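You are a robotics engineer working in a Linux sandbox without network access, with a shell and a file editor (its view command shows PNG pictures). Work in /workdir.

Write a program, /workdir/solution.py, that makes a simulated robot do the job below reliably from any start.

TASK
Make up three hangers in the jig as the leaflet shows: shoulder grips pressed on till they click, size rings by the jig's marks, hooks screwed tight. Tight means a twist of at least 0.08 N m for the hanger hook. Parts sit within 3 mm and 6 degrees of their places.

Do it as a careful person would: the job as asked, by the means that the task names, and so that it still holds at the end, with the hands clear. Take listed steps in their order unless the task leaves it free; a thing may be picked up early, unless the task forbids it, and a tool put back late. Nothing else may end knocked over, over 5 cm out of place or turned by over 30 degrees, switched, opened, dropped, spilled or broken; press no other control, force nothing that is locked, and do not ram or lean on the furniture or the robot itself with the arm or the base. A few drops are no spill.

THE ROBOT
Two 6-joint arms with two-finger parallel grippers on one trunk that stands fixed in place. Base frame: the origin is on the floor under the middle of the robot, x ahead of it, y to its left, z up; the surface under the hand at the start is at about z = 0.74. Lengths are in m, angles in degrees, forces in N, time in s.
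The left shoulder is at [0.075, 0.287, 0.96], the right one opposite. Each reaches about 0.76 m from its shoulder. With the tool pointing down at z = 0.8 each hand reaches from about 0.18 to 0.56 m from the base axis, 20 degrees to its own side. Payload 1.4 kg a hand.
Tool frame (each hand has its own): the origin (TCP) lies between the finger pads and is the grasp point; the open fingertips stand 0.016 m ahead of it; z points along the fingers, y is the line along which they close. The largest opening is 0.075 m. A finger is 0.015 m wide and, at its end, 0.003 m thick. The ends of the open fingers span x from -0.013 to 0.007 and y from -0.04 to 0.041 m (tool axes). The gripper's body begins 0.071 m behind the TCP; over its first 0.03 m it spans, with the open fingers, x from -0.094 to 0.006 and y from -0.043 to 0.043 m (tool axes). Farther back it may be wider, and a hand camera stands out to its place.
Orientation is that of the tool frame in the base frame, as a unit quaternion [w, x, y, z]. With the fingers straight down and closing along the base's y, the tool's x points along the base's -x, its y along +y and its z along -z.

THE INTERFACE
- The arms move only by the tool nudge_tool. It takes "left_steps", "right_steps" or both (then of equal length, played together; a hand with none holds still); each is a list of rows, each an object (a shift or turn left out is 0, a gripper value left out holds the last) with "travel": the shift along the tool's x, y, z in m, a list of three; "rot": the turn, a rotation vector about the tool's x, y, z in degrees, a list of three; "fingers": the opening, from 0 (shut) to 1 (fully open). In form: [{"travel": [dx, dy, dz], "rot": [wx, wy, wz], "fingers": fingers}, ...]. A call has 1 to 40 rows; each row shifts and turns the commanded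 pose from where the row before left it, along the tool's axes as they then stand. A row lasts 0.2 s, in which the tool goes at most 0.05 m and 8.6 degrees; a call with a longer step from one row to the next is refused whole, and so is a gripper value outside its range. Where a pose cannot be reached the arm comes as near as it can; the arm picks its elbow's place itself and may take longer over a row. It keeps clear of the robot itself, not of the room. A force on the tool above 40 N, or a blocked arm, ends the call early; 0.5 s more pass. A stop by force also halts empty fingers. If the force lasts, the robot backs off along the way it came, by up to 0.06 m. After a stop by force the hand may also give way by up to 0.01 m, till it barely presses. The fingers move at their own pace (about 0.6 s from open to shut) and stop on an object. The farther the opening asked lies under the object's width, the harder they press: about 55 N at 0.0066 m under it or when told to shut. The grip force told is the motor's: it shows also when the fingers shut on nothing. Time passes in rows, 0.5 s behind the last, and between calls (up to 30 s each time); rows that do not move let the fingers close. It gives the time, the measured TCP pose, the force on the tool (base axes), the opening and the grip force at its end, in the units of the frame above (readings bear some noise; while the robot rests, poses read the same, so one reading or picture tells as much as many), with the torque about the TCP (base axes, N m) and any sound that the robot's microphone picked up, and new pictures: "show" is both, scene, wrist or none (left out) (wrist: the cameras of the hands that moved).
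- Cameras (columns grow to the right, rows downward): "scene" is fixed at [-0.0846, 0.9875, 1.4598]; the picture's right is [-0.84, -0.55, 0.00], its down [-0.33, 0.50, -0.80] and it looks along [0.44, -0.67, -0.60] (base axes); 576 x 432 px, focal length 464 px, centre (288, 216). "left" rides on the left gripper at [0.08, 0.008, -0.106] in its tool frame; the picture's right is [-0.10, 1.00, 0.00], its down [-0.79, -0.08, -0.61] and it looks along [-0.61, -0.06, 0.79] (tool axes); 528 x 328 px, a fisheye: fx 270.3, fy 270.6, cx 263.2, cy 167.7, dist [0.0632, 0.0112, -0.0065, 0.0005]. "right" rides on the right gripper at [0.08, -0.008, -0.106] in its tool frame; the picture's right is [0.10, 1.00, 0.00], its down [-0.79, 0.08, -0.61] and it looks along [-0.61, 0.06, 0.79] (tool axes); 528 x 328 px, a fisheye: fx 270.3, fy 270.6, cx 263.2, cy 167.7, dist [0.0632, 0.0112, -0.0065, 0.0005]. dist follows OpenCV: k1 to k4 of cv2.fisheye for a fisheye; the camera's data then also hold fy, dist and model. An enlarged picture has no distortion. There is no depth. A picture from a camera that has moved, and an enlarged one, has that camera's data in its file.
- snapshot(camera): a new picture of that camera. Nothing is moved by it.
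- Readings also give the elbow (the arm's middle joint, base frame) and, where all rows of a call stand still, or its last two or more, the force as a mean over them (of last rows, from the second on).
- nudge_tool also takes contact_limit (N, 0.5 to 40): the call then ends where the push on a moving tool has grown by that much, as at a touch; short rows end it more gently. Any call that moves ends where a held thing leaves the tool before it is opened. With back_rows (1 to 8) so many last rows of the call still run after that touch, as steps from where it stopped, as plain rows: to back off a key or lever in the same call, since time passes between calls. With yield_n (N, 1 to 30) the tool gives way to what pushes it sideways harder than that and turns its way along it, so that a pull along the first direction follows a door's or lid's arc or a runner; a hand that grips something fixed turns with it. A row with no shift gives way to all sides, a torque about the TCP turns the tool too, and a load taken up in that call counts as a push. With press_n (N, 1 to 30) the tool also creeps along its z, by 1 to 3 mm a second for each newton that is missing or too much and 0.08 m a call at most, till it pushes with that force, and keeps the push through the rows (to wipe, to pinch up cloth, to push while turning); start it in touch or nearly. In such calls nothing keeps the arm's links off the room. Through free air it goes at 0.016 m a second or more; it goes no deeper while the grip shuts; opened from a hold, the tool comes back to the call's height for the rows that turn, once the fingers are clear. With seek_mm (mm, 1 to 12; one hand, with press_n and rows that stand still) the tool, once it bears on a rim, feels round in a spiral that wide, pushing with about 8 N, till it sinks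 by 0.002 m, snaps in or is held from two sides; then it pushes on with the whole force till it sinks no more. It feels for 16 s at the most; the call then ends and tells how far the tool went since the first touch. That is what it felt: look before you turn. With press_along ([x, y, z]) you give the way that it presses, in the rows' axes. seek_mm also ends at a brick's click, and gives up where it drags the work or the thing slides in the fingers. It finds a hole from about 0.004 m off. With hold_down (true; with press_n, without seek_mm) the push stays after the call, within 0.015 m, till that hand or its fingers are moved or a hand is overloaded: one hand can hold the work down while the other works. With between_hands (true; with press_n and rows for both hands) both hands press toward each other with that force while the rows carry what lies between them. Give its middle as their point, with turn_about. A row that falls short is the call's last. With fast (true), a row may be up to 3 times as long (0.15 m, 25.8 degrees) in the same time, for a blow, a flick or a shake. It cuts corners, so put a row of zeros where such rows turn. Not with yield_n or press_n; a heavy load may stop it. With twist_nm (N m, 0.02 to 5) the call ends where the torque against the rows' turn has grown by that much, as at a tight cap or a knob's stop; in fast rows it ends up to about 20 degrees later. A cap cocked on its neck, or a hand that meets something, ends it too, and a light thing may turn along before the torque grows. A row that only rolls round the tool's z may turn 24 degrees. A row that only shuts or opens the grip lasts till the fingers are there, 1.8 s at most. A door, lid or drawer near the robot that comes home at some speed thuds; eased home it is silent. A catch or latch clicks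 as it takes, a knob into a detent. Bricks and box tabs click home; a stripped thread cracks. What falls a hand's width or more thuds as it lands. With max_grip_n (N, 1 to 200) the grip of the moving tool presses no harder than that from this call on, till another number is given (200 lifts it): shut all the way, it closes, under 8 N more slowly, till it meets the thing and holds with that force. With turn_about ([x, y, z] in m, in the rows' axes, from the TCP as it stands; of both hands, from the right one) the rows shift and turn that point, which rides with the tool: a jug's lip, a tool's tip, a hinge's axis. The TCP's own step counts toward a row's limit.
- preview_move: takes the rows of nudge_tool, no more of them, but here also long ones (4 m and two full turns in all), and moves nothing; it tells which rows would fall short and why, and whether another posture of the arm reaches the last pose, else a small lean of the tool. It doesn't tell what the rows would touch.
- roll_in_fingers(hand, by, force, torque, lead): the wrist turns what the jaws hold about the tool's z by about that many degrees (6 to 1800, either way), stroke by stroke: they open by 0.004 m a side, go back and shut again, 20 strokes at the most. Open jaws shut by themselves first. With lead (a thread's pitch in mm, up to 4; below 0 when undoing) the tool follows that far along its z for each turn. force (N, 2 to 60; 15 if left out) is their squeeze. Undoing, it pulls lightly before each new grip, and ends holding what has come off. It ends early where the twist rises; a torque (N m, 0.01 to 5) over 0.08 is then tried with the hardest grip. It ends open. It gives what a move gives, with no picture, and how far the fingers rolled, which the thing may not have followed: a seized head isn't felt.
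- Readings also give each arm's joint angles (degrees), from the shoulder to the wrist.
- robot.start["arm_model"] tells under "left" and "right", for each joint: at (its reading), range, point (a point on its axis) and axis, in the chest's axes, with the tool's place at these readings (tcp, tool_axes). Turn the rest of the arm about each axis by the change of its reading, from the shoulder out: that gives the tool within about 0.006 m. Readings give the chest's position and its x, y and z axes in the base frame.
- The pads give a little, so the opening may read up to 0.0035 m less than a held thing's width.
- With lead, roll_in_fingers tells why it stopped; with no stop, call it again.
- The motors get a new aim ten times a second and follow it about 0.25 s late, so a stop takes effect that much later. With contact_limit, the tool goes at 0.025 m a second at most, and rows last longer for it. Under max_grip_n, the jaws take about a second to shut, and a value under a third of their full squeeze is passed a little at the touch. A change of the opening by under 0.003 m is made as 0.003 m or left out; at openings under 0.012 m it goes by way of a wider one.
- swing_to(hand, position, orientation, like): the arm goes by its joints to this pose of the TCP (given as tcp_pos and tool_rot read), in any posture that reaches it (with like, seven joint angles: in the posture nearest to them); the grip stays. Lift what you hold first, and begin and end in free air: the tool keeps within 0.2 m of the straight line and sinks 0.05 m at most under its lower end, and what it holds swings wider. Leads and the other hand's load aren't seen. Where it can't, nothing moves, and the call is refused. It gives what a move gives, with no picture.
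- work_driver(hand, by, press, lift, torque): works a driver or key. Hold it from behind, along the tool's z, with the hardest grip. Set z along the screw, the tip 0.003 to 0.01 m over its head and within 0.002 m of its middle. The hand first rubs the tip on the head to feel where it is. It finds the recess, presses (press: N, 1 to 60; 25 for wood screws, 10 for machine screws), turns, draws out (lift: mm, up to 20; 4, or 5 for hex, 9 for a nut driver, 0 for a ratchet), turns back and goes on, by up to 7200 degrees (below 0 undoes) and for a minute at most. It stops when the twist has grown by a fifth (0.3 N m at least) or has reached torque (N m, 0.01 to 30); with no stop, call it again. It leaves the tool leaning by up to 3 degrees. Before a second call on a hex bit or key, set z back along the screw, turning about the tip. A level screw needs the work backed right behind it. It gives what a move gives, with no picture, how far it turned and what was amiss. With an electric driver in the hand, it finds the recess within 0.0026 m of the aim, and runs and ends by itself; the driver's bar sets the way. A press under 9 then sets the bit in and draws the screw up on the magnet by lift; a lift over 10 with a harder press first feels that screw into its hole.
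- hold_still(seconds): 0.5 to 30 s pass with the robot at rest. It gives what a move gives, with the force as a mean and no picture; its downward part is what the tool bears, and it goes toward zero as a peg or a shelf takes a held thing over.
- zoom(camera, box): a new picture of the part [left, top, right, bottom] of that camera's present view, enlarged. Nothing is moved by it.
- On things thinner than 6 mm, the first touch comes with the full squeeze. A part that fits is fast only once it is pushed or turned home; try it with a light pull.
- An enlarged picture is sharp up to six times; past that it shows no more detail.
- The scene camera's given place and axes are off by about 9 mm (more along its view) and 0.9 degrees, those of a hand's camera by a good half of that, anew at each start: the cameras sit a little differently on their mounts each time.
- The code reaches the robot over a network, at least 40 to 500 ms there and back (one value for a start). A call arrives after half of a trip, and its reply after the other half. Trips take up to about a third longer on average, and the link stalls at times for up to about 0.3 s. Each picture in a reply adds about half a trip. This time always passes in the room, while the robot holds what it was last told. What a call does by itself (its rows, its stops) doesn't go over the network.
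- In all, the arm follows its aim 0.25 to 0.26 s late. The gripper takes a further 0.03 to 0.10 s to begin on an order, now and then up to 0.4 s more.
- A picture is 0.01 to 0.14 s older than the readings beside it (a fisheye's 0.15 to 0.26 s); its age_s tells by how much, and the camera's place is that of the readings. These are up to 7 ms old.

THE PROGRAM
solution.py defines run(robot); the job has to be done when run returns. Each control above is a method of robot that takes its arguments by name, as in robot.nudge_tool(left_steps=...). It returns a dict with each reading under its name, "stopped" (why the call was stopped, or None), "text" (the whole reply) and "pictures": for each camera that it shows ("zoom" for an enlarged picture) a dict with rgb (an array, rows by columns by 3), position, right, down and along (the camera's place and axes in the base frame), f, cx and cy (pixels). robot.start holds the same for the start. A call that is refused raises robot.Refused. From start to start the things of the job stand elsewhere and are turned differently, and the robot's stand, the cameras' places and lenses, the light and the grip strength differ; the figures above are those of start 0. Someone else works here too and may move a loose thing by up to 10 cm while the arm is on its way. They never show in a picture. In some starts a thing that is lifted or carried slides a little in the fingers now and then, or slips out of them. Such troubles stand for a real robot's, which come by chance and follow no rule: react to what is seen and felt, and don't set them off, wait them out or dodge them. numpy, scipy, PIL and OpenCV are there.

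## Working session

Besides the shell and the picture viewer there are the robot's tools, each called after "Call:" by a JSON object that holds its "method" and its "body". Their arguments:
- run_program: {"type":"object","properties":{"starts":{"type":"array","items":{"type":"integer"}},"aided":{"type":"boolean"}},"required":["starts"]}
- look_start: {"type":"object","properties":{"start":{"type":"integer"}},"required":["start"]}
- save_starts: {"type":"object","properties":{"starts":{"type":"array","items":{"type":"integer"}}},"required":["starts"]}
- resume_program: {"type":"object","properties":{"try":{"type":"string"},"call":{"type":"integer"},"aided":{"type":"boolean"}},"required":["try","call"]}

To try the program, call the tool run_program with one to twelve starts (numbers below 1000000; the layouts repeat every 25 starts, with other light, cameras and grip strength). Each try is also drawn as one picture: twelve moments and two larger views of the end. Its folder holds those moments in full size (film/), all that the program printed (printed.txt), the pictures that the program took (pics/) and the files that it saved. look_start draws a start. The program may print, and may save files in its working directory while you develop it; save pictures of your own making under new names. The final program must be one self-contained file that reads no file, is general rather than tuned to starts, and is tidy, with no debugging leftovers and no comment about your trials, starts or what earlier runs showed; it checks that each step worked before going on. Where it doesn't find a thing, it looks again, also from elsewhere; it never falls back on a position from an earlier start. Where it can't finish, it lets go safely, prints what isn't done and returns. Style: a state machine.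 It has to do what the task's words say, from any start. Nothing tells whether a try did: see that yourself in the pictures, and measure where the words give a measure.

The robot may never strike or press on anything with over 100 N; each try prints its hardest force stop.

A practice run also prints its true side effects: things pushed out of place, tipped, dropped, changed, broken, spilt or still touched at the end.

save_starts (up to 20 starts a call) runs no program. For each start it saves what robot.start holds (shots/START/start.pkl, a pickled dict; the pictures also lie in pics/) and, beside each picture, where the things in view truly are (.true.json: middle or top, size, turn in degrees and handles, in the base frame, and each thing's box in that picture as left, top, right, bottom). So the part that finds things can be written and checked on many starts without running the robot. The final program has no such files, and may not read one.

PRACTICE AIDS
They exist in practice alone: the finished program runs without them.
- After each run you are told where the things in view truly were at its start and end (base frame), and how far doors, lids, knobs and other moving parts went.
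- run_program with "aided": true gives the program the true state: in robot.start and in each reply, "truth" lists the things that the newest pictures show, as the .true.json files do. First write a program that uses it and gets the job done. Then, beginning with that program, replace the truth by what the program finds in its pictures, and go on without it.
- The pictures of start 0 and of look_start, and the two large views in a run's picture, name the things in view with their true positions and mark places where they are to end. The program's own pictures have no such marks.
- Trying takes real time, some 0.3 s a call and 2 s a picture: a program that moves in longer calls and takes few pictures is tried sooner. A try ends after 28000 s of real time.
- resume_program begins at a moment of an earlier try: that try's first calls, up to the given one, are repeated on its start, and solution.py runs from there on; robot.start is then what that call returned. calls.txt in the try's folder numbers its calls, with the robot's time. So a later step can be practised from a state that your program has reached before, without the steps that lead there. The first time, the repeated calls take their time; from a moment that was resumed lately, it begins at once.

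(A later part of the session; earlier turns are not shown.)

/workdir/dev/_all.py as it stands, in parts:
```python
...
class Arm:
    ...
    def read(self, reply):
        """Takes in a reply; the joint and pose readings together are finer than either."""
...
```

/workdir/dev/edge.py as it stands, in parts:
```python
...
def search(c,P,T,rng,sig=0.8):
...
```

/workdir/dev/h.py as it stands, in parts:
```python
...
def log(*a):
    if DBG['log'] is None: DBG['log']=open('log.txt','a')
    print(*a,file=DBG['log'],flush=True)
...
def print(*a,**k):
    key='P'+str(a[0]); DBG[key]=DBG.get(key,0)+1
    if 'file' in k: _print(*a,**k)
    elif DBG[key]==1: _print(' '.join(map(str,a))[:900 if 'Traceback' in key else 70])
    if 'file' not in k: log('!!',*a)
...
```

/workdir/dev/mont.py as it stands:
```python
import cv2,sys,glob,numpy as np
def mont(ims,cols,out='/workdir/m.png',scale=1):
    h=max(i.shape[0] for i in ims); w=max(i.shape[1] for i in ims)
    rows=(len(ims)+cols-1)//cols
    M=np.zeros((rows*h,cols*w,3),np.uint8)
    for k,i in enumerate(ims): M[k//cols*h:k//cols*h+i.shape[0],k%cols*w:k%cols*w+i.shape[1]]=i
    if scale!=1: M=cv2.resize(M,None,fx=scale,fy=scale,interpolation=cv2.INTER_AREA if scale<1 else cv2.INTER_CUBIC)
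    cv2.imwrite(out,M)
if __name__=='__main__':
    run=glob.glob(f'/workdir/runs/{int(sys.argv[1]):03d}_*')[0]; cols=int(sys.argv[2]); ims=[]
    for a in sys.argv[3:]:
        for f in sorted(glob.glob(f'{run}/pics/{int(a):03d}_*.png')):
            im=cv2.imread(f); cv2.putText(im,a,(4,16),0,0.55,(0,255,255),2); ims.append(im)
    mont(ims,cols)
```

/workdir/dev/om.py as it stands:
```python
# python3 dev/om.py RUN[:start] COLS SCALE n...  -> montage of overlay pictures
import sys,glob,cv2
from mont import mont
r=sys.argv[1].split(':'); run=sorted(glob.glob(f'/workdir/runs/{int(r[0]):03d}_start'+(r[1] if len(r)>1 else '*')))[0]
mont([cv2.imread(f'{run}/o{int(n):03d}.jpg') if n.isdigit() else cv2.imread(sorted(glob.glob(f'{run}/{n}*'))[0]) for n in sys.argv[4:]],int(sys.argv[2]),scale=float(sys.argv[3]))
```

View /workdir/m.png

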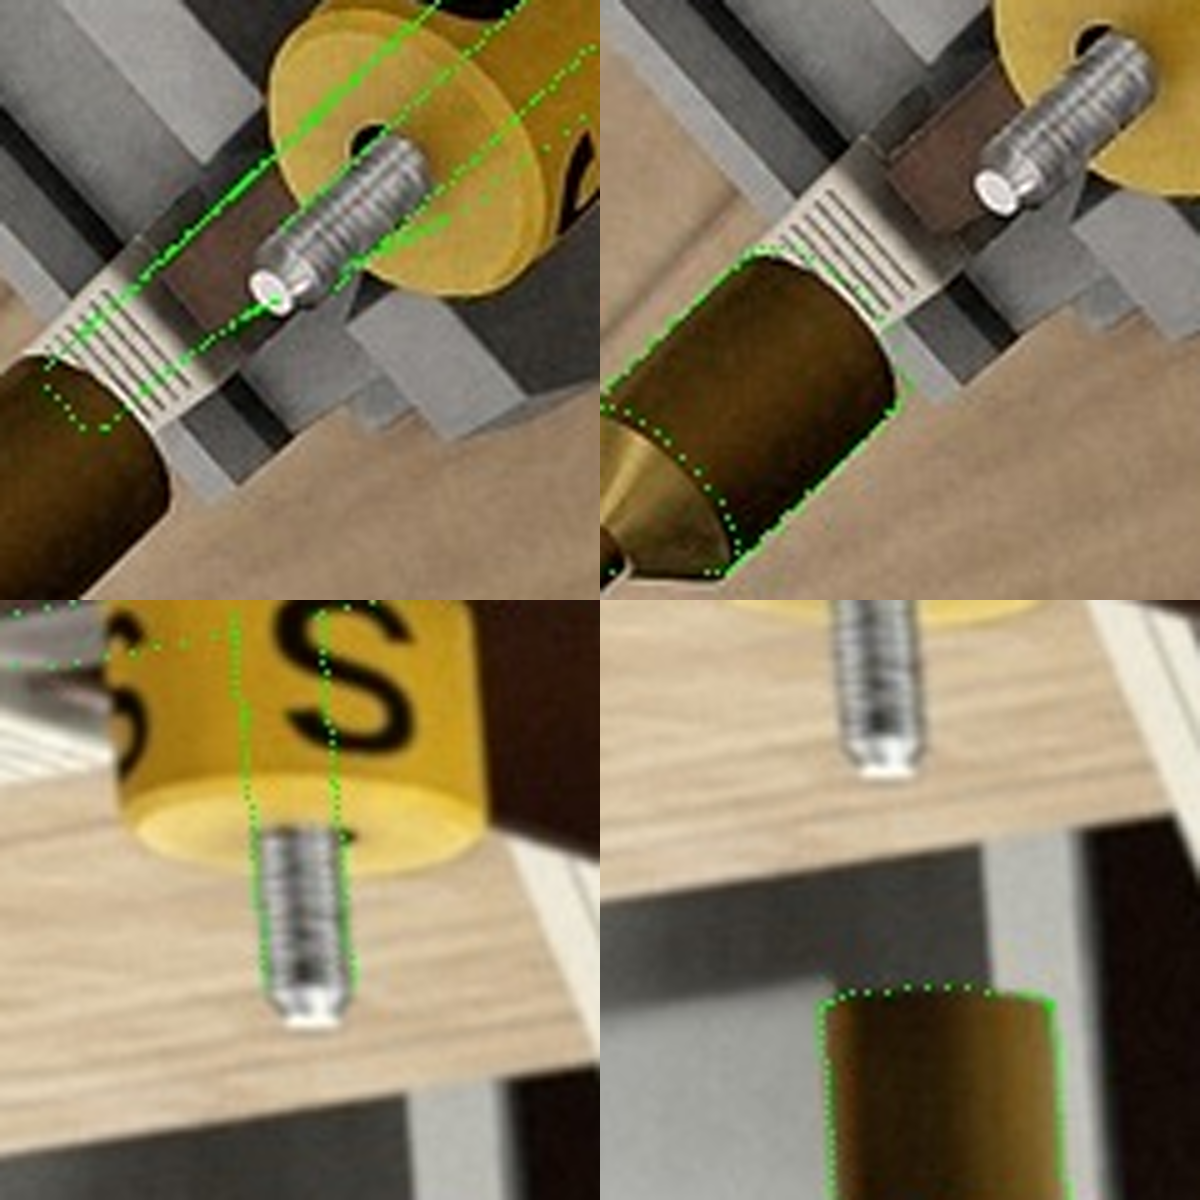

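```bash
cd /workdir && cat > dev/st2.py <<'EOF'
import glob,re,sys,collections
rows=collections.defaultdict(list)
for f in sorted(sum([glob.glob(f'/workdir/runs/{r}_start*/log.txt') for r in sys.argv[1:]],[])):
    L=open(f).read().split('\n'); st=None
    for i,l in enumerate(L):
        if re.match(r'[A-Z_]+ call',l): st=l.split()[0]; 
        if st=='DELIVER' and l.startswith('  depth'):
            p=L[i-1]; m=re.search(r' (bar|grip|ring|hook)(\*?) (\S+)( BAD)?',p)
            if m and m[2]: rows[m[1]].append((f.split('/')[-2],i+1,m[3],bool(m[4]),[float(x) for x in l.split()[1:]]))
for k,R in rows.items():
    lim={'bar':2,'grip':6.55,'ring':19,'hook':7.5}[k]
    print(k,len(R),'BAD',sum(r[3] for r in R),'high',sum(r[4][2]>lim for r in R))
    for r in R:
        if r[3] or r[4][2]>lim or abs(r[4][0])>2 or abs(r[4][1])>2: print('   ',*r)
EOF
python3 dev/st2.py 036 | cut -c1-130
```

```text
bar 93 BAD 0 high 53
    036_start13 182 0.89/637/0.87/0 False [0.4, 0.5, 4.7, -0.1, -0.1, 0.0]
    036_start13 250 0.93/675/0.78/5 False [-13.3, -9.6, 21.4, -1.2, 1.2, -8.3]
    036_start13 254 0.93/671/0.74/4 False [-14.1, -9.6, 21.5, -1.4, 0.0, -9.1]
    036_start13 281 0.94/570/0.84/0 False [0.7, 0.9, 3.7, 0.3, -1.3, -0.1]
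    036_start14 250 0.87/528/0.83/0 False [-0.5, 1.5, 3.2, 0.8, 0.2, -0.2]
    036_start14 254 0.88/525/0.84/0 False [-0.6, 1.3, 2.7, 0.7, -0.0, -0.1]
    036_start14 276 0.87/533/0.83/0 False [-0.1, 1.0, 3.6, 0.4, -0.2, -0.0]
    036_start14 280 0.87/532/0.84/0 False [-0.5, 0.5, 2.4, 0.7, -0.3, 0.0]
    036_start14 307 0.87/531/0.84/0 False [0.1, 0.1, 2.3, -0.1, -0.6, -0.1]
    036_start15 225 0.90/546/0.53/0 False [0.8, -0.0, 3.3, -0.0, -0.8, 0.0]
    036_start15 293 0.85/574/0.69/0 False [4.6, -0.4, 2.9, -0.3, -2.2, 1.8]
    036_start15 297 0.87/536/0.72/0 False [4.4, 0.1, 0.2, -0.2, -2.0, 1.8]
    036_start15 339 0.92/594/0.63/4 False [-24.5, 2.3, 26.7, -0.1, 6.5, -5.5]
    036_start15 343 0.90/584/0.57/0 False [-33.6, 3.3, 27.2, -0.2, 8.8, -4.1]
    036_start15 380 0.85/609/0.64/13 False [4.7, 2.5, 2.7, 1.1, -1.7, 2.0]
    036_start15 384 0.84/608/0.59/2 False [4.4, 2.3, 2.7, 1.0, -1.9, 1.9]
    036_start15 425 0.84/566/0.47/0 False [-0.3, -1.6, 3.9, -0.3, 1.5, 0.2]
    036_start15 429 0.83/596/0.49/2 False [1.2, -0.9, 2.1, -0.5, 0.0, 0.7]
    036_start15 456 0.89/611/0.58/2 False [4.3, -0.1, 3.4, 0.1, -3.0, 1.3]
    036_start15 460 0.85/607/0.54/0 False [4.2, -0.1, 1.2, -0.1, -3.0, 1.3]
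    036_start15 502 0.90/622/0.59/0 False [3.6, -0.5, 7.0, 0.9, -3.8, 0.8]
    036_start15 506 0.90/618/0.56/0 False [3.4, -0.6, 5.2, 0.6, -3.8, 0.8]
    036_start15 575 0.85/579/0.71/0 False [5.1, -1.0, 3.3, -0.4, -2.1, 2.1]
    036_start15 579 0.81/528/0.59/1 False [3.5, -0.6, 1.0, -0.3, -1.0, 1.5]
    036_start16 235 0.87/589/0.81/0 False [5.9, 0.0, 0.5, -0.1, -3.3, 1.7]
    036_start16 239 0.85/589/0.85/0 False [4.8, 0.2, 0.2, -0.1, -3.1, 1.6]
    036_start16 276 0.91/703/0.71/0 False [-28.8, 0.9, 26.8, 0.0, 9.0, -0.7]
    036_start16 280 0.90/522/0.70/1 False [-41.7, 1.2, 27.4, -0.0, 12.3, -1.3]
    036_start16 322 0.85/675/0.71/6 False [-10.7, -7.9, 20.5, -1.9, 0.9, -7.0]
    036_start16 326 0.89/661/0.73/48 False [-8.6, -8.2, 21.2, -2.3, -5.9, -6.8]
    036_start16 395 0.87/641/0.85/0 False [7.9, -1.0, 5.6, -0.1, -3.1, 2.6]
    036_start16 399 0.87/632/0.87/0 False [7.6, -1.7, 3.5, -0.2, -3.4, 2.4]
    036_start16 431 0.91/584/0.64/0 False [0.7, -0.0, 3.8, -0.3, -0.5, 0.1]
    036_start16 493 0.89/642/0.65/0 False [0.7, 0.2, 4.1, -0.2, -0.5, 0.2]
    036_start17 287 0.91/538/0.61/0 False [1.0, -1.1, 2.3, 0.1, -0.9, 0.1]
    036_start18 204 0.91/523/0.52/0 False [0.7, 0.2, 2.9, 0.0, -0.4, 0.0]
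    036_start18 276 0.89/569/0.56/0 False [0.6, -0.0, 3.6, 0.1, -0.2, 0.0]
    036_start18 350 0.82/602/0.85/1 False [-0.1, -0.6, 2.3, -0.7, 0.1, 0.1]
    036_start19 217 0.93/544/0.57/0 False [0.9, -0.5, 2.9, 0.0, -0.7, 0.1]
    036_start20 186 0.91/478/0.79/0 False [1.0, 0.6, 3.1, 0.1, -1.2, 0.3]
    036_start20 298 0.91/536/0.59/0 False [0.2, 1.7, 3.4, 0.8, 0.0, 0.0]
    036_start20 302 0.93/535/0.59/0 False [-0.6, 0.9, 2.4, 0.8, 0.1, 0.1]
    036_start20 324 0.92/536/0.56/0 False [0.7, 0.3, 3.6, 0.0, -1.0, -0.1]
    036_start21 143 0.86/677/0.84/0 False [-0.8, -0.8, 2.2, -0.1, 1.2, -0.0]
    036_start21 201 0.91/510/0.84/0 False [0.0, -0.2, 4.3, 0.0, 0.1, 0.0]
    036_start21 259 0.91/568/0.85/0 False [0.4, -0.9, 2.8, 0.1, -0.9, -0.0]
    036_start26 131 0.92/575/0.94/0 False [-0.2, -0.3, 2.8, -0.1, -0.9, -0.2]
    036_start26 135 0.92/573/0.94/0 False [-0.1, -0.3, 2.3, -0.1, -1.1, -0.2]
    036_start26 162 0.93/624/0.94/0 False [-0.6, 0.4, 3.9, 0.2, -0.3, -0.4]
    036_start26 166 0.93/621/0.94/0 False [-0.8, 0.1, 2.7, 0.0, -0.4, -0.5]
    036_start26 188 0.92/626/0.94/0 False [-0.0, -0.2, 4.0, 0.0, -1.1, -0.3]
    036_start26 192 0.91/625/0.93/0 False [-0.2, -0.2, 3.4, -0.0, -0.9, -0.4]
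    036_start26 223 0.92/628/0.95/0 False [-0.6, 0.3, 4.6, 0.2, -0.3, -0.4]
    036_start26 281 0.90/488/0.60/0 False [1.0, -0.1, 2.1, -0.1, -1.1, 0.1]
    036_start34 210 0.90/629/0.87/0 False [-0.0, 0.4, 3.5, -0.1, -0.1, -0.1]
    036_start34 268 0.91/533/0.59/0 False [0.3, 1.8, 4.3, 0.3, 0.2, 0.1]
    036_start34 272 0.92/519/0.62/0 False [-0.2, 1.4, 2.7, 0.7, 0.3, 0.0]
    036_start34 294 0.92/518/0.60/0 False [0.5, -0.4, 2.1, -0.1, -0.1, 0.2]
grip 70 BAD 0 high 9
    036_start12 392 0.98/139/0.93/0 False [-0.6, -0.6, 10.2, 0.2, -0.1, -0.2]
    036_start12 395 0.97/139/0.98/0 False [-0.7, -0.6, 10.3, 0.2, -0.2, -0.3]
    036_start13 362 0.85/333/0.93/0 False [-0.5, 0.6, 6.7, -0.3, -1.2, -0.0]
    036_start14 451 0.83/368/0.93/0 False [0.3, 0.0, 6.7, -0.2, -0.9, 0.1]
    036_start18 466 0.70/293/0.86/2 False [-0.7, -3.0, 7.0, -1.0, -0.5, -0.2]
    036_start26 385 0.83/285/0.97/0 False [-0.8, 0.1, 8.8, -0.2, 1.6, 0.2]
    036_start26 389 0.84/278/0.97/0 False [-0.6, 0.5, 7.3, -0.4, 1.0, 0.3]
    036_start26 506 0.90/328/0.97/0 False [0.4, -0.7, 7.6, -0.4, 0.5, 0.3]
    036_start34 334 0.82/337/0.99/0 False [0.6, -0.4, 6.6, 0.8, -0.9, 0.1]
ring 27 BAD 0 high 0
hook 25 BAD 1 high 0
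    036_start12 939 0.64/327/0.87/2 False [-2.1, -2.7, 2.6, 5.9, -2.5, -4.2]
    036_start13 960 0.54/346/0.59/13 True [-1.0, -1.9, -2.4, -1.6, 0.8, 0.9]
```

```bash
cd /workdir && sed -n 222,256p runs/036_start13/log.txt | cut -c1-130; echo ......; sed -n 206,283p runs/036_start16/log.txt | cut -c1-130 | grep -v ' jig '
```

```text
  miss 11.65 -0.39 -0.00 0.11 -3.76 -1.30 q 16 3 142 -24 103 12
  lined 3 -0.80 0.64 -0.00 0.07 0.07 0.20
  o182 c366 l jig 0.88/482/0.87/2 | 0.1 0.8 -0.2 -0.0 0.0 0.1
  o183 c367 r jig 0.92/700/0.34/3 | 0.1 0.2 0.5 0.0 -0.0 0.0
  o184,185 c367 l bar* 0.90/669/0.88/2 | -2.2 -0.1 -0.1 0.0 1.1 0.7
  miss 1.35 0.93 -0.00 -0.01 -1.03 -0.47 q 15 3 144 -32 102 11
  o186 c370 l jig 0.83/468/0.87/2 | 0.3 0.1 -0.5 -0.0 0.0 0.0
  o187 c371 r jig 0.90/700/0.55/8 | 0.2 0.4 0.7 0.1 -0.1 0.0
  o188,189 c371 l bar* 0.91/586/0.88/2 | -2.1 0.7 -0.2 0.5 1.7 -0.5
  miss 8.81 -3.57 -0.00 -1.52 -4.78 0.08 q 15 6 144 -33 102 10
  lined 13 -3.86 -5.31 -0.00 -0.81 0.50 -0.65
  o190 c386 l jig 0.87/475/0.83/3 | -0.4 -0.4 -1.1 -0.1 0.1 -0.1
  o191 c387 r jig 0.79/700/0.43/37 | 0.4 1.0 1.5 0.1 -0.1 0.0
  o192,193 c387 l bar* 0.90/632/0.81/27 | 3.1 -0.4 0.6 0.6 -2.5 -9.6
  miss -7.23 -5.38 -0.00 -0.97 3.00 8.88 q 15 8 148 -44 102 10
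  lined 13 -3.84 -5.23 -0.00 -0.95 0.78 -0.39
  o194 c402 l jig 0.85/470/0.79/6 | -0.5 -1.5 -1.0 -0.1 0.1 -0.1
  o195 c405 r jig 0.80/700/0.18/4 | 0.0 0.4 0.6 0.0 -0.0 0.0
  o196,197 c405 l bar* 0.86/624/0.70/9 | -0.2 0.9 -0.1 0.9 -0.2 -6.0
  miss -3.79 -7.05 -0.00 -1.55 0.99 5.60 q 19 8 144 -36 114 18
  lined 13 -4.12 -8.46 -0.00 -1.62 0.31 -0.78
  o198 c420 l jig 0.85/460/0.59/4 | -0.4 -1.3 -0.9 -0.1 0.1 -0.1
  o199 c421 r jig 0.79/700/0.46/12 | 0.2 0.7 1.1 0.1 -0.1 0.0
  o200,201 c421 l bar* 0.92/636/0.72/11 | -1.1 -0.8 0.0 -0.2 1.0 -6.3
  miss -2.94 -7.62 -0.00 -0.99 -0.70 5.52 q 21 9 141 -30 121 23
  o202 c424 l jig 0.87/494/0.80/2 | -0.2 0.7 -0.4 0.0 0.1 0.1
  o203 c425 r jig 0.81/700/0.21/17 | 0.3 0.9 1.3 0.1 -0.1 0.0
  o204,205 c425 l bar* 0.93/675/0.78/5 | -1.7 -1.1 -0.0 -0.8 1.3 -3.5
  depth -13.3 -9.6 21.4 -1.2 1.2 -8.3
  o206 c428 l jig 0.87/485/0.62/3 | -0.0 1.1 -0.4 0.0 0.1 0.2
  o207 c429 r jig 0.87/700/0.42/20 | 0.4 1.0 1.4 0.1 -0.1 0.1
  o208,209 c429 l bar* 0.93/671/0.74/4 | -3.3 -1.1 -0.1 -0.7 2.0 -1.0
  depth -14.1 -9.6 21.5 -1.4 0.0 -9.1
  o210 c432 l jig 0.86/465/0.65/3 | -0.8 0.8 -0.5 0.1 0.2 0.1
  o211 c433 r jig 0.90/700/0.12/25 | 0.4 1.0 1.6 0.1 -0.1 0.1
......
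  o170,171 c310 l bar* 0.87/667/0.51/2 | -1.9 -0.0 -0.2 -0.1 1.5 0.4
  miss 2.33 0.68 0.00 -0.15 -1.76 -0.44 q 6 -2 150 -30 94 4
  lined 13 1.91 -0.90 0.00 -0.08 -0.00 0.07
  o174,175 c328 l bar* 0.87/624/0.71/7 | -3.9 -0.1 -0.1 -0.0 2.5 2.2
  miss 5.79 -1.30 0.00 -0.07 -2.52 -2.12 q 5 -0 153 -34 93 4
  o178,179 c332 l bar* 0.86/604/0.80/1 | 1.5 0.2 -0.0 -0.1 -0.9 0.2
  miss 11.38 -1.87 0.00 -0.13 -4.08 -2.32 q 5 2 153 -34 93 4
  lined 13 5.66 -0.54 0.00 -0.02 -1.80 0.01
  o182,183 c348 l bar* 0.87/592/0.80/2 | -0.9 -0.7 -0.0 -0.2 0.6 2.2
  miss 6.86 1.30 0.00 0.22 -2.40 -2.13 q 4 4 154 -39 90 2
  lined 13 5.76 0.19 0.00 -0.07 -2.03 -0.04
  o186,187 c364 l bar* 0.87/616/0.81/2 | -1.6 0.3 -0.2 0.2 0.9 1.9
  miss 7.14 -0.53 0.00 -0.26 -2.85 -2.02 q 3 4 154 -40 87 1
  lined 13 4.72 1.52 0.00 0.27 -1.82 -0.16
  o190,191 c380 l bar* 0.88/626/0.78/3 | -2.8 0.0 -0.3 0.1 1.7 1.6
  miss 7.24 0.93 0.00 0.23 -3.45 -1.85 q 2 5 155 -42 85 -0
  o194,195 c384 l bar* 0.87/589/0.81/0 | 0.4 0.0 -0.1 0.0 -0.2 -0.0
  depth 5.9 0.0 0.5 -0.1 -3.3 1.7
  o198,199 c388 l bar* 0.85/589/0.85/0 | -0.6 0.2 0.1 0.1 0.1 -0.2
  depth 4.8 0.2 0.2 -0.1 -3.1 1.6
  o202,203 c392 l bar* 0.90/634/0.79/1 | -1.7 -0.0 -0.1 -0.0 1.2 0.4
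  miss 3.25 1.02 -0.00 0.10 -2.16 -1.87 q 2 3 155 -42 84 -0
  lined 3 0.69 -0.27 0.00 0.11 -0.48 0.15
  o206,207 c397 l bar* 0.91/719/0.59/1 | 0.5 -0.2 0.1 -0.3 -0.3 1.5
  miss 0.36 -0.58 0.00 0.42 -0.34 -1.44 q 1 1 156 -45 81 -2
  lined 1 -0.68 -0.88 0.00 -0.11 0.06 -0.01
  o210,211 c400 l bar* 0.86/721/0.54/0 | -0.5 -0.2 -0.2 -0.1 0.5 0.2
  miss -0.33 -0.58 0.00 -0.08 -0.38 -0.20 q 0 1 156 -46 80 -3
  o214,215 c404 l bar* 0.85/657/0.70/2 | -2.2 -0.1 -0.1 -0.1 1.4 0.8
  miss 5.85 0.03 0.00 0.10 -3.52 -0.96 q 0 4 156 -48 79 -3
  lined 13 -4.08 0.08 0.00 0.08 1.34 -0.10
  o218,219 c420 l bar* 0.88/669/0.68/3 | 2.8 -0.1 0.5 -0.1 -2.1 0.6
  miss -7.17 -0.34 0.00 0.14 3.32 -0.78 q -1 8 159 -60 78 -3
  lined 13 -6.17 -0.20 0.00 -0.09 2.21 -0.27
  o222,223 c438 l bar* 0.90/700/0.70/0 | 0.7 -0.0 0.2 -0.0 -0.3 0.4
  miss -6.53 0.08 0.00 -0.04 2.54 -0.65 q -1 7 158 -57 78 -4
  lined 13 -7.76 0.35 0.00 0.12 2.63 0.23
  o226,227 c454 l bar* 0.83/722/0.64/0 | 0.3 1.1 -0.0 -0.3 -0.5 -0.3
  miss -8.05 -0.31 0.00 0.38 3.10 0.60 q -1 8 158 -57 76 -4
  o230,231 c458 l bar* 0.91/703/0.71/0 | 0.5 -0.8 0.2 0.4 -0.3 0.1
  depth -28.8 0.9 26.8 0.0 9.0 -0.7
  o234,235 c462 l bar* 0.90/522/0.70/1 | 1.4 -0.0 0.2 0.1 -0.7 -0.5
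  depth -41.7 1.2 27.4 -0.0 12.3 -1.3
  o238,239 c466 l bar* 0.90/603/0.70/2 | 2.1 -0.0 0.5 0.1 -1.9 -0.6
```

```bash
cd /workdir && for s in 13 15 16; do grep -n 'TEXT\|^PICK.*bar\|^!!' runs/036_start$s/log.txt | head -16 | cut -c1-330; echo; done; grep -c 'lined 13' runs/036_start*/log.txt; cat src/a_geometry.py | sed -n 85,188p
```

```text
81:PICK call 89 cpu 40 [the bar of the far hanger] bar at 0.493 0.464 left w26 relay tilt 18>18
95:PICK call 124 cpu 43 [the bar of the far hanger] bar at 0.392 0.615 left w5 final tilt 32>58
135:PICK call 188 cpu 57 [the bar of the middle hanger] bar at 0.575 0.577 left w26 relay tilt 36>36
149:PICK call 225 cpu 61 [the bar of the middle hanger] bar at 0.424 0.616 left w5 final tilt 32>58
193:PICK call 289 cpu 77 [the bar of the near hanger] bar at 0.498 0.008 left w26 relay tilt 18>18
207:PICK call 328 cpu 83 [the bar of the near hanger] bar at 0.451 0.665 left w5 final tilt 32>58
330:  TEXT 543 heard: snap | q -8 53 69 27 89 2
964:!! DELIVER: the hook is not to be seen at its spot
1047:!! SURVEY: not all are found: hook
1136:!! SURVEY: not all are found: hook
1227:!! SURVEY: not all are found: hook
1316:!! SURVEY: not all are found: hook
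1399:!! SURVEY: not all are found: hook
1489:!! SURVEY: not all are found: hook
1585:!! SURVEY: not all are found: hook
1688:!! SURVEY: not all are found: hook

124:PICK call 96 cpu 53 [the bar of the far hanger] bar at 0.454 0.641 left w26 relay tilt 36>36
138:PICK call 133 cpu 56 [the bar of the far hanger] bar at 0.308 0.712 left w5 final tilt 32>58
178:PICK call 200 cpu 72 [the bar of the middle hanger] bar at 0.450 0.508 left w26 relay tilt 18>18
192:PICK call 237 cpu 75 [the bar of the middle hanger] bar at 0.365 0.642 left w5 final tilt 32>58
236:PICK call 297 cpu 93 [the bar of the near hanger] bar at 0.495 0.046 left w26 relay tilt 36>36
250:PICK call 334 cpu 106 [the bar of the near hanger] bar at 0.395 0.748 left w5 final tilt 32>58
385:!! DELIVER: the bar does not go on
507:!! DELIVER: the bar does not go on
518:PICK call 854 cpu 196 [the bar of the near hanger] bar at 0.397 0.623 left w5 relay tilt 0>0
532:PICK call 891 cpu 201 [the bar of the near hanger] bar at 0.337 0.614 left w5 final tilt 32>58
620:  TEXT 1061 heard: snap | q -15 58 56 49 83 -17
804:  TEXT 1357 stops so far: 1, the hardest at 40 N stopped in row 4 (left hand): the force on the tool passed its limit at 40 N (the readings are from after the stop); the commanded pose is now the measured one | q -20 37 94 43 94 23
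806:  TEXT 1359 stops so far: 1, the hardest at 40 N | q -20 37 94 42 94 22
823:!! FASTEN: the grip did not click home
858:!! FASTEN: the grip is not to be seen at its spot
1739:!! FASTEN: the grip is not to be seen at its spot

100:PICK call 100 cpu 44 [the bar of the far hanger] bar at 0.460 0.022 right w5 relay tilt 30>60
114:PICK call 137 cpu 50 [the bar of the far hanger] bar at 0.420 0.008 left w5 final tilt 30>30
154:PICK call 193 cpu 67 [the bar of the middle hanger] bar at 0.397 0.654 left w26 relay tilt 18>18
168:PICK call 230 cpu 80 [the bar of the middle hanger] bar at 0.384 0.512 left w5 relay tilt 15>15
182:PICK call 264 cpu 83 [the bar of the middle hanger] bar at 0.291 0.608 left w5 final tilt 32>58
327:!! DELIVER: the bar does not go on
338:PICK call 571 cpu 143 [the bar of the middle hanger] bar at 0.376 0.619 left w5 relay tilt 0>0
352:PICK call 608 cpu 147 [the bar of the middle hanger] bar at 0.294 0.681 left w5 final tilt 32>58
442:PICK call 790 cpu 177 [the bar of the near hanger] bar at 0.421 -0.072 left w5 relay tilt 15>15
449:!! DELIVER: no free way for the left arm
460:PICK call 835 cpu 201 [the bar of the near hanger] bar at 0.295 0.681 left w5 final tilt 32>58
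506:!! PICK: the grip is not where it was
557:  TEXT 978 heard: snap | q -16 44 81 36 90 2
1339:!! All three hangers are made up.
1340:!! calls 2251 cpu 419 done 15 MB 149

runs/036_start12/log.txt:0
runs/036_start13/log.txt:4
runs/036_start14/log.txt:1
runs/036_start15/log.txt:21
runs/036_start16/log.txt:17
runs/036_start17/log.txt:2
runs/036_start18/log.txt:0
runs/036_start19/log.txt:0
runs/036_start20/log.txt:2
runs/036_start21/log.txt:0
runs/036_start26/log.txt:2
runs/036_start34/log.txt:0
def aimed(azimuth, tilt):
    """Tool axes: fingers down, then leaning out toward the azimuth with the camera trailing."""
    return rz(azimuth) @ ry(180 - tilt)


def heading(axis):
    return np.arctan2(axis[1], axis[0]) / DEG


def wrap(deg, period=360):
    return (deg + period / 2) % period - period / 2


def angle_between(a, b):
    return np.arccos(np.clip(unit(a) @ unit(b), -1, 1)) / DEG


def cheapest(costs, most):
    """Indices of the lowest finite costs, in rising order."""
    order = np.argsort(costs)[:most]
    return order[np.isfinite(costs[order])]


# ---------------------------------------------------------------- arm kinematics

SIDE = {'left': 1, 'right': -1}
JOINT_LOW = np.array([-148, -88, 2, -88, 2, -118.0])
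JOINT_HIGH = np.array([173, 118, 175, 88, 178, 118.0])
SHOULDER_OUT, UPPER_ARM, FOREARM, FOREARM_OFF = 0.02, 0.264, 0.245, 0.06
WRIST, HAND, HAND_OFF = 0.07404, 0.16625, 0.044
LINK_MASSES = ((1, 1.3, (0, 0, 0.13)), (2, 1.0, (-0.04, 0, 0.12)), (3, 0.45, (0, 0, 0.05)),
               (4, 0.4, (0, 0, 0.02)), (5, 0.7, (-0.04, 0, -0.09)))


def arm_base(hand):
    return np.array([0.06, 0.3 * SIDE[hand], 0.96])


def link_poses(q, hand):
    """Poses of the six links; the last one is the tool frame."""
    s = SIDE[hand]
    steps = (shift(*arm_base(hand)) @ rz(-s * q[0]),
             shift(SHOULDER_OUT) @ ry(q[1]),
             shift(z=UPPER_ARM) @ ry(q[2]),
             shift(-FOREARM_OFF, 0, FOREARM) @ ry(q[3]),
             shift(z=WRIST) @ rx(-s * (q[4] - 90)),
             shift(z=HAND) @ rz(-s * q[5]) @ shift(HAND_OFF))
    return list(itertools.accumulate(steps, np.matmul))


def forward(q, hand):
    return link_poses(q, hand)[-1]


def joints_for(poses, hand):
    """Joint angles (degrees) that give a tool pose, or each of an array of them; NaN where out of reach."""
    s = SIDE[hand]
    across, ahead = poses[..., :3, 0], poses[..., :3, 2]
    wrist = poses[..., :3, 3] - HAND_OFF * across - HAND * ahead - arm_base(hand)
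    pan = np.arctan2(wrist[..., 1], wrist[..., 0])
    outward = np.stack([np.cos(pan), np.sin(pan), 0 * pan], -1)
    sideways = np.stack([-np.sin(pan), np.cos(pan), 0 * pan], -1)
    pitch = np.arctan2((ahead * outward).sum(-1), ahead[..., 2]) % (2 * np.pi)
    lean = np.arcsin(np.clip(-(ahead * sideways).sum(-1), -1, 1))
    unrolled = unit(np.cross(sideways, ahead))
    roll = np.arctan2((across * np.cross(ahead, unrolled)).sum(-1), (across * unrolled).sum(-1))
    out = np.hypot(wrist[..., 0], wrist[..., 1]) - SHOULDER_OUT - WRIST * np.sin(pitch)
    up = wrist[..., 2] - WRIST * np.cos(pitch)
    fore = np.hypot(FOREARM, FOREARM_OFF)
    c = (out * out + up * up - UPPER_ARM ** 2 - fore ** 2) / (2 * UPPER_ARM * fore)
    bend = np.where(abs(c) <= 1, np.arccos(np.clip(c, -1, 1)), np.nan)
    shoulder = np.arctan2(out, up) - np.arctan2(fore * np.sin(bend), UPPER_ARM + fore * c)
    elbow = bend + np.arctan2(FOREARM_OFF, FOREARM)
    q = np.stack([-s * pan, shoulder, elbow, pitch - shoulder - elbow, np.pi / 2 - s * lean, -s * roll], -1)
    return q / DEG + 0 * bend[..., None]


def strain(q):
    """How awkward a posture is: 0 is easy, infinite is out of reach or at a joint's end."""
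    room = np.minimum(q - JOINT_LOW, JOINT_HIGH - q)
    room[..., 4] = 0.6 * room[..., 4]
    cost = (np.clip(1 - room / 40, 0, 1) ** 2).sum(-1) + (np.maximum(54 - q[..., 2], 0) / 13) ** 2
    return np.where((room.min(-1) > 5) & (q[..., 2] > 32), cost, np.inf)


def jacobian(q, hand, point=None):
    """Velocity (m) of a point that rides with the tool, and turn (rad), per degree of each joint."""
    links, s = link_poses(q, hand), SIDE[hand]
    point = links[5][:3, 3] if point is None else point
    links[5] = links[5] @ shift(-HAND_OFF)
    axes = np.array([sign * link[:3, k] for link, k, sign in zip(links, (2, 1, 1, 1, 0, 2), (-s, 1, 1, 1, -s, -s))])
    arms = point - np.array([link[:3, 3] for link in links])
    return np.vstack([np.cross(axes, arms).T, axes.T]) * DEG


def gravity_torques(q, hand):
    links, torques = link_poses(q, hand), np.zeros(6)
    axes = {1: links[1][:3, 1], 2: links[2][:3, 1], 3: links[3][:3, 1], 4: -SIDE[hand] * links[4][:3, 0]}
    for k, mass, middle in LINK_MASSES:
        centre = carry(links[k], middle)
        for j in range(1, min(k, 4) + 1):
            lever = centre - links[j][:3, 3]
            torques[j] -= 9.81 * mass * (axes[j][0] * lever[1] - axes[j][1] * lever[0])
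    return torques
```

```bash
cd /workdir && python3 dev/om.py 036:16 3 0.85 170 178 222 171 179 223; ls runs/036_start16 | grep -v '^o\|^ck' ; ls runs/036_start16/film
```

```text
calls.txt
film
film.png
lens.pkl
log.txt
pics
printed.txt
solution.py
things.pkl
00_0s.png
01_80s.png
02_174s.png
03_356s.png
04_673s.png
05_923s.png
06_1405s.png
07_1922s.png
08_2496s.png
09_2913s.png
10_3405s.png
11_3822s.png
```

View /workdir/m.png

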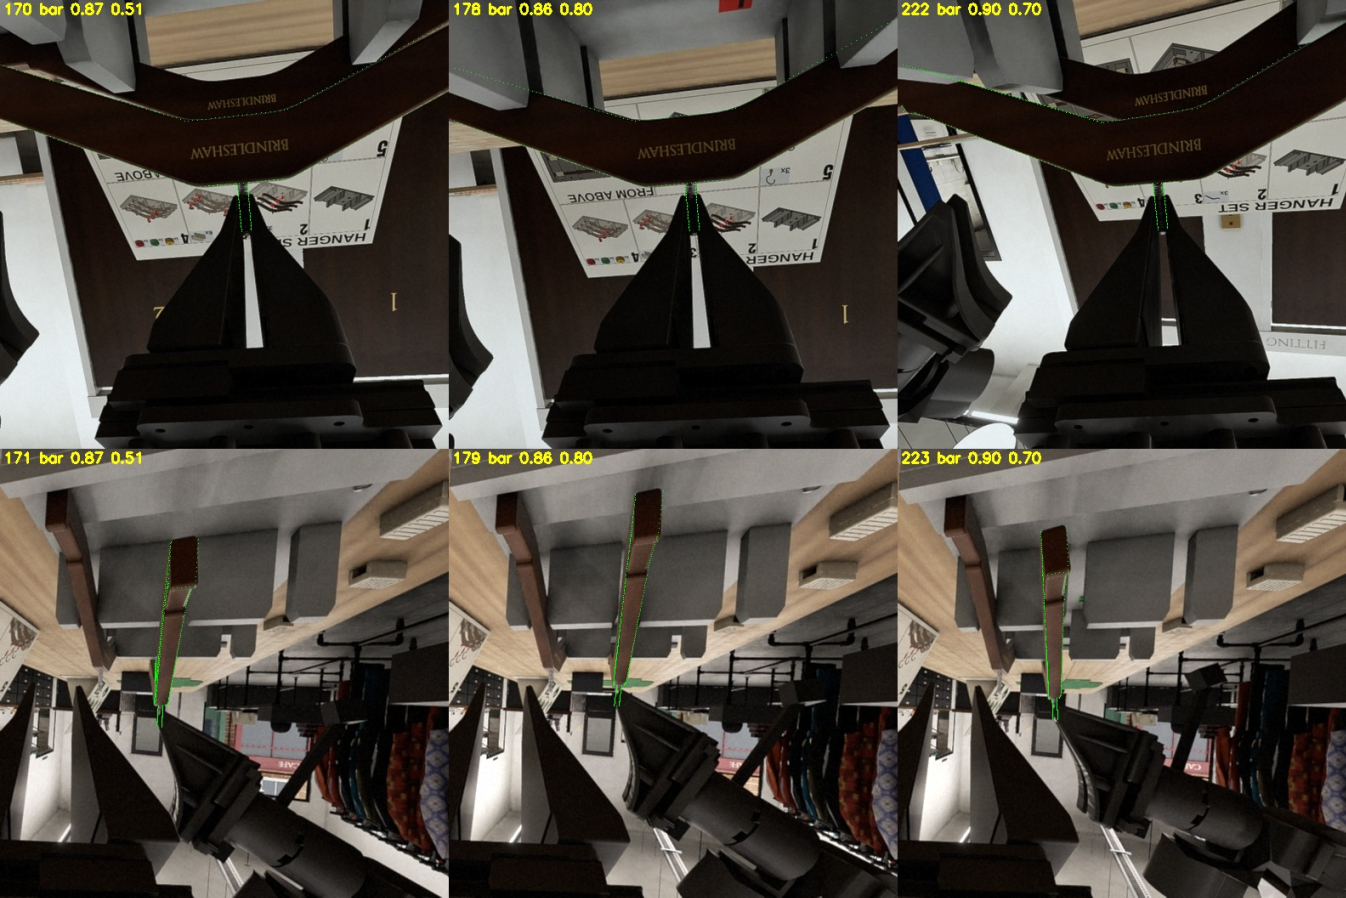

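```bash
cd /workdir && sed -n 752,860p runs/036_start15/log.txt | cut -c1-130 | grep -v ' jig '
```

```text
  o598 c1285 l grip* 0.93/151/0.95/0 | -0.2 -0.2 0.1 -0.3 0.5 0.3
  o600 c1289 l grip* 0.95/132/0.95/1 | -0.0 0.1 -0.1 -1.6 0.1 0.2
  o602 c1293 l bar 0.99/78/0.98/0 | 0.0 -0.2 -0.1 -0.0 0.3 -0.1
  o603 c1294 r bar 0.91/180/0.75/6 | 1.4 0.7 0.3 0.2 -1.1 0.2
  o604,605 c1294 l grip* 0.84/335/0.95/1 | -0.0 0.6 -0.7 1.4 0.4 0.1
  miss 6.67 0.79 0.00 0.78 -1.91 -0.58 q -23 36 94 50 94 69
  lined 2 -0.27 0.26 0.00 0.87 -0.24 0.25
  o606 c1297 l bar 0.99/73/0.98/1 | -0.7 -0.2 -0.2 -0.0 0.3 -0.1
  o607 c1298 r bar 0.90/180/0.90/5 | 0.9 0.6 0.6 0.2 -1.2 0.0
  o608,609 c1298 l grip* 0.80/331/0.96/0 | 0.2 0.5 -0.6 0.2 0.1 -0.3
  miss -1.20 -0.32 0.00 0.64 -0.32 0.47 q -23 36 94 48 94 68
  lined 4 0.14 0.48 0.00 0.90 -0.64 0.04
  o610 c1303 l bar 1.00/72/0.98/0 | -0.4 -0.1 -0.2 -0.0 0.2 -0.0
  o611 c1304 r bar 0.91/179/0.92/9 | 1.1 1.2 0.8 0.2 -1.1 0.1
  o612,613 c1304 l grip* 0.78/332/0.96/0 | 0.0 -0.1 0.1 -0.1 -0.2 -0.0
  miss 0.13 0.59 0.00 1.05 -0.56 0.15 q -23 36 94 49 94 69
  o614 c1307 l bar 0.99/69/0.96/0 | -0.2 0.1 -0.1 0.0 -0.1 0.1
  o615 c1308 r bar 0.91/162/0.93/16 | 1.0 1.7 1.0 0.3 -1.1 0.4
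  o616,617 c1308 l grip* 0.80/229/0.97/1 | 0.5 -0.4 0.1 -0.5 -1.6 -1.1
  depth -0.1 0.7 4.4 1.6 0.6 -1.3
  o618 c1312 l bar 1.00/71/0.98/3 | 0.2 1.3 0.2 0.1 -0.6 0.2
  o619 c1313 r bar 0.93/166/0.94/19 | 0.9 1.9 1.2 0.2 -1.1 0.4
  o620,621 c1313 l grip 0.87/431/0.99/16 | -0.6 -2.7 1.1 -5.5 1.6 1.1
  depth 0.7 2.7 2.6 5.5 -1.7 0.0
FASTEN call 1313 cpu 298 [the left grip of the near hanger] 
  o623 c1320 l bar 0.99/58/0.92/0 | -0.1 0.2 0.0 -0.0 -0.1 0.0
  o624 c1320 l grip 0.94/217/0.97/12 | 0.1 -2.4 0.3 -5.0 -0.4 0.5
  lined 4 0.65 0.24 0.00 0.49 -0.52 -0.50
  press 4 2.1 0.5 1.0 17.9 
  press 7 3.0 0.5 1.0 16.9 
  press 10 3.8 0.6 0.8 16.5 
  press 13 4.6 0.7 0.7 16.3 
  press 16 5.4 0.8 0.9 16.1 
  press 19 6.2 0.9 0.9 15.8 
  press 22 6.9 1.3 1.0 14.9 
  press 0 6.9 -0.3 0.2 15.2 
  press 0 6.9 0.8 0.6 14.5 
  press 0 6.9 0.7 0.5 14.7 
  o626 c1345 l bar 0.98/57/0.94/5 | 0.9 0.8 0.4 0.0 -0.5 -0.3
  o627 c1345 l grip 0.94/215/0.97/12 | 0.7 -2.2 0.1 -5.2 -0.0 0.5
  lined 1 0.64 0.01 0.00 0.44 -0.79 0.07
  press 4 2.1 0.1 0.5 17.4 
  press 7 3.0 0.3 0.6 16.5 
  press 10 3.8 0.4 0.3 16.2 
  press 13 4.6 0.6 0.0 15.9 
  press 16 5.4 0.7 0.2 15.9 
  press 19 6.2 0.8 0.1 15.6 
  press 22 7.0 1.5 0.5 14.6 
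  TEXT 1357 stops so far: 1, the hardest at 40 N stopped in row 4 (left hand): the force on the tool passed its limit at 40 N (the
  STOPPED stopped in row 4 (left hand): the force on the tool passed its limit at 40 N (the readings are from after the stop); the
  TEXT 1359 stops so far: 1, the hardest at 40 N | q -20 37 94 42 94 22
  o629 c1365 l bar 0.83/110/0.88/2 | -0.3 0.5 0.0 0.0 -0.3 -0.3
  o630 c1365 l grip 0.90/223/0.98/41 | -0.2 -5.4 1.0 -6.8 -0.2 0.2
  lined 1 -0.06 -0.54 0.00 0.50 -0.29 0.00
  press 4 2.1 0.7 3.2 17.5 
  press 7 3.0 0.6 3.4 17.0 
  press 10 3.8 0.7 3.6 16.8 
  press 13 4.6 0.6 3.7 16.3 
  press 16 5.3 0.8 3.7 16.0 
  press 19 6.1 1.0 3.7 15.8 
  press 22 6.9 2.8 4.4 14.4 
  press 0 6.9 1.0 3.9 15.7 
  press 0 6.9 0.9 3.9 15.7 
  press 0 6.9 0.9 3.9 15.6 
  o631 c1383 l bar 0.88/108/0.84/1 | -0.2 0.7 0.1 0.0 -0.2 -0.2
  o632 c1383 l grip 0.60/228/0.97/2 BAD | -0.0 -0.8 1.7 -0.0 0.0 3.1
!! FASTEN: the grip did not click home
RECOVER call 1383 cpu 305 [the left grip of the near hanger] 
CHOOSE call 1388 cpu 305 [the left grip of the near hanger] 
FASTEN call 1388 cpu 305 [the left grip of the near hanger] 
  o634 c1393 l bar 0.87/109/0.90/6 | 1.3 1.0 0.2 -0.0 -0.5 -0.2
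  o635 c1393 l grip 0.90/214/0.98/46 | 0.0 -5.9 0.9 -6.8 -0.2 0.3
  lined 4 0.04 0.03 0.00 0.70 -0.43 -0.08
  press 4 2.1 0.6 4.3 17.6 
  press 7 3.0 0.7 4.4 17.1 
  press 10 3.8 0.7 4.7 16.8 
  press 13 4.6 0.8 4.7 16.4 
  press 16 5.3 0.9 4.8 16.0 
  press 19 6.1 0.9 4.8 15.8 
  press 22 6.9 2.9 5.5 14.4 
  press 0 6.9 1.2 5.1 15.5 
  press 0 6.9 1.7 5.2 15.3 
  press 0 6.9 2.0 5.6 14.8 
  o637 c1418 l bar 0.94/80/0.86/3 | 0.9 0.5 0.2 0.0 -0.3 -0.1
  o638 c1418 l grip 0.97/223/0.97/72 | 0.2 -7.4 1.1 -8.2 -0.3 -0.0
  lined 3 0.48 -0.16 0.00 0.64 -0.47 -0.31
  press 4 2.1 0.5 5.4 17.5 
  press 7 3.0 0.5 5.7 17.1 
  press 10 3.8 0.7 5.8 16.7 
  press 13 4.6 0.7 5.9 16.4 
  press 16 5.4 0.9 6.1 16.2 
  press 19 6.1 1.0 6.2 16.0 
  press 22 6.9 1.4 6.3 15.6 
  press 0 6.9 1.6 6.4 15.6 
  press 0 6.9 1.1 6.5 15.8 
  press 0 6.9 2.0 6.8 15.3 
  o640 c1442 l bar 0.91/59/0.67/2 | 0.8 0.2 0.2 0.0 -0.5 -0.2
  o641 c1442 l grip 0.61/200/0.90/11 BAD | 0.3 -2.2 0.1 -3.4 0.2 3.6
!! FASTEN: the grip is not to be seen at its spot
RECOVER call 1442 cpu 311 [the left grip of the near hanger] 
CHOOSE call 1447 cpu 311 [the left grip of the near hanger] 
```

```bash
cd /workdir && python3 dev/om.py 036:15 3 0.85 616 620 624 617 621 638; sed -n 1,75p src/c_parts.py
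```

```text
# ---------------------------------------------------------------- the things of the job (outlines in mm)

TABLE = 0.74
SLOTS = (-70 * MM, 0.0, 70 * MM)
PLATE_HEIGHT, REST_HEIGHT = 12.1 * MM, 30.1 * MM
BAR_HEIGHT, STUD_HEIGHT, NOTCH_MIDDLE = 74 * MM, 99 * MM, 155 * MM
GRIP_HEIGHT, GRIP_SEAT = 15.7 * MM, 11 * MM
LOOP_RADIUS, LOOP_HEIGHT, THREAD_DEPTH = 22 * MM, 59.8 * MM, 11 * MM
HOLDER_HEIGHT, PEG_HEIGHT = 12.2 * MM, 22 * MM
PEGS = (-70 * MM, 0.0, 70 * MM)


def make_jig():
    """Origin: middle of the plate's underside; x runs across the slots, y along them."""
    prisms = []
    for s in (-1, 1):
        prisms.append(block(-95, 95, s * 142.2, s * 194.7, 12.1, 29.8))
        stop = [(180.7, 29.8), (195, 29.8), (195, 39.05), (185, 39.05), (180.7, 34)]
        prisms.append(extrude([(s * y, z) for y, z in stop], 0, -95, 95))
        for a, b in ((-99.85, -76.55), (-63.45, -6.55), (6.55, 63.45), (76.55, 99.85)):
            post = [(a, 12.1), (b, 12.1), (b, 68), (b - 3.8, 76), (a + 3.8, 76), (a, 68)]
            prisms.append(extrude(post, 1, s * 75 - 6.95, s * 75 + 6.95))
    plate = block(-104, 104, -198.2, 198.2, 0.2, 12.1)
    edges = [edge for corners in prisms for edge in prism_edges(corners)] + prism_edges(plate)[4:8]
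    return Shape(prisms + [plate], edges)


def make_bar():
    """Origin: on the stud's axis, level with the feet; y runs along the bar, z along the stud."""
    half = [(0, 45.4), (22.45, 45.4), (132.6, 1.3), (178.5, 1.3), (178.5, 22.2), (174.8, 22.2), (173.5, 18.2),
            (138.8, 18.2), (136.8, 22.6), (132.2, 22.9), (21.9, 72.3), (0, 72.3)]
    wood = [block(-4.55, 4.55, -21.9, 21.9, 45.4, 72.3)]
    edges = path_edges(np.linspace((0, 0, 74.5), (0, 0, 97), 40), 2.4)
    for s in (-1, 1):
        for corners in ((1, 2, 9, 10), (2, 7, 8, 9), (2, 3, 6, 7), (3, 4, 5, 6)):
            wood.append(extrude([(s * half[k][0], half[k][1]) for k in corners], 0, -4.55, 4.55))
        for x in (-4.55, 4.55):
            edges += path_edges([(x, s * y, z) for y, z in half], 1.3)
        edges += path_edges([(-4.55, s * 178.5, 22.2), (4.55, s * 178.5, 22.2)], 1.3)
    return Shape([rounded(corners, 1.3) for corners in wood] + [extrude(disc(2.1, 8), 2, 73, 99)], edges)


def make_grip():
    """Origin: between the feet; y runs along the channel."""
    legs = [extrude([(s * 10.25, 0), (s * 10.25, 9.5), (s * 6.3, 9.5), (s * 6.3, 2), (s * 8, 0)], 1, -16, 16)
            for s in (-1, 1)]
    back = block(-9.35, 9.35, -15.1, 15.1, 10.3, 14.9)
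    return Shape(legs + [rounded(back, 0.8)],
                 prism_edges(legs[0]) + prism_edges(legs[1]) + prism_edges(back, 0.8)[4:], MM)


def make_ring():
    edges = rim(10.03, 0.7) + rim(10.03, 13.15) + rim(9.3, 14) + rim(2.9, 13.9)
    return Shape([np.vstack([extrude(disc(10.03), 2, 0.7, 13.15), extrude(disc(9.3), 2, 0, 13.9)])],
                 edges + path_edges(np.linspace((0, 0, 0.7), (0, 0, 13.15), 20), 10.03), MM)


def make_hook():
    """Origin: middle of the ferrule's mouth; the loop lies in the x-z plane and is open toward +x."""
    turns = np.linspace(236, -15, 15) * DEG
    wire = np.vstack([[(0, 0, 18.5), (0, 0, 32)], np.c_[22 * np.cos(turns), 0 * turns, 59.8 + 22 * np.sin(turns)]])
    edges = rim(6.42, 0) + rim(6.42, 14) + path_edges(np.linspace((0, 0, 0), (0, 0, 14), 25), 6.42)
    rods = [rounded(np.array([a, b]) * MM, 1.2) for a, b in zip(wire[:-2:2], wire[2::2])]
    return Shape([np.vstack([extrude(disc(6.42), 2, 0, 14), extrude(disc(2.2), 2, 14, 18.5)])] + rods,
                 edges + path_edges(wire, 1.7), 1.5 * MM)


def make_holder():
    """Origin: middle of the underside; the pegs stand along x."""
    plate = block(-94.7, 94.7, -21.75, 21.75, 0, 11.6)
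    return Shape([plate], prism_edges(plate))
```

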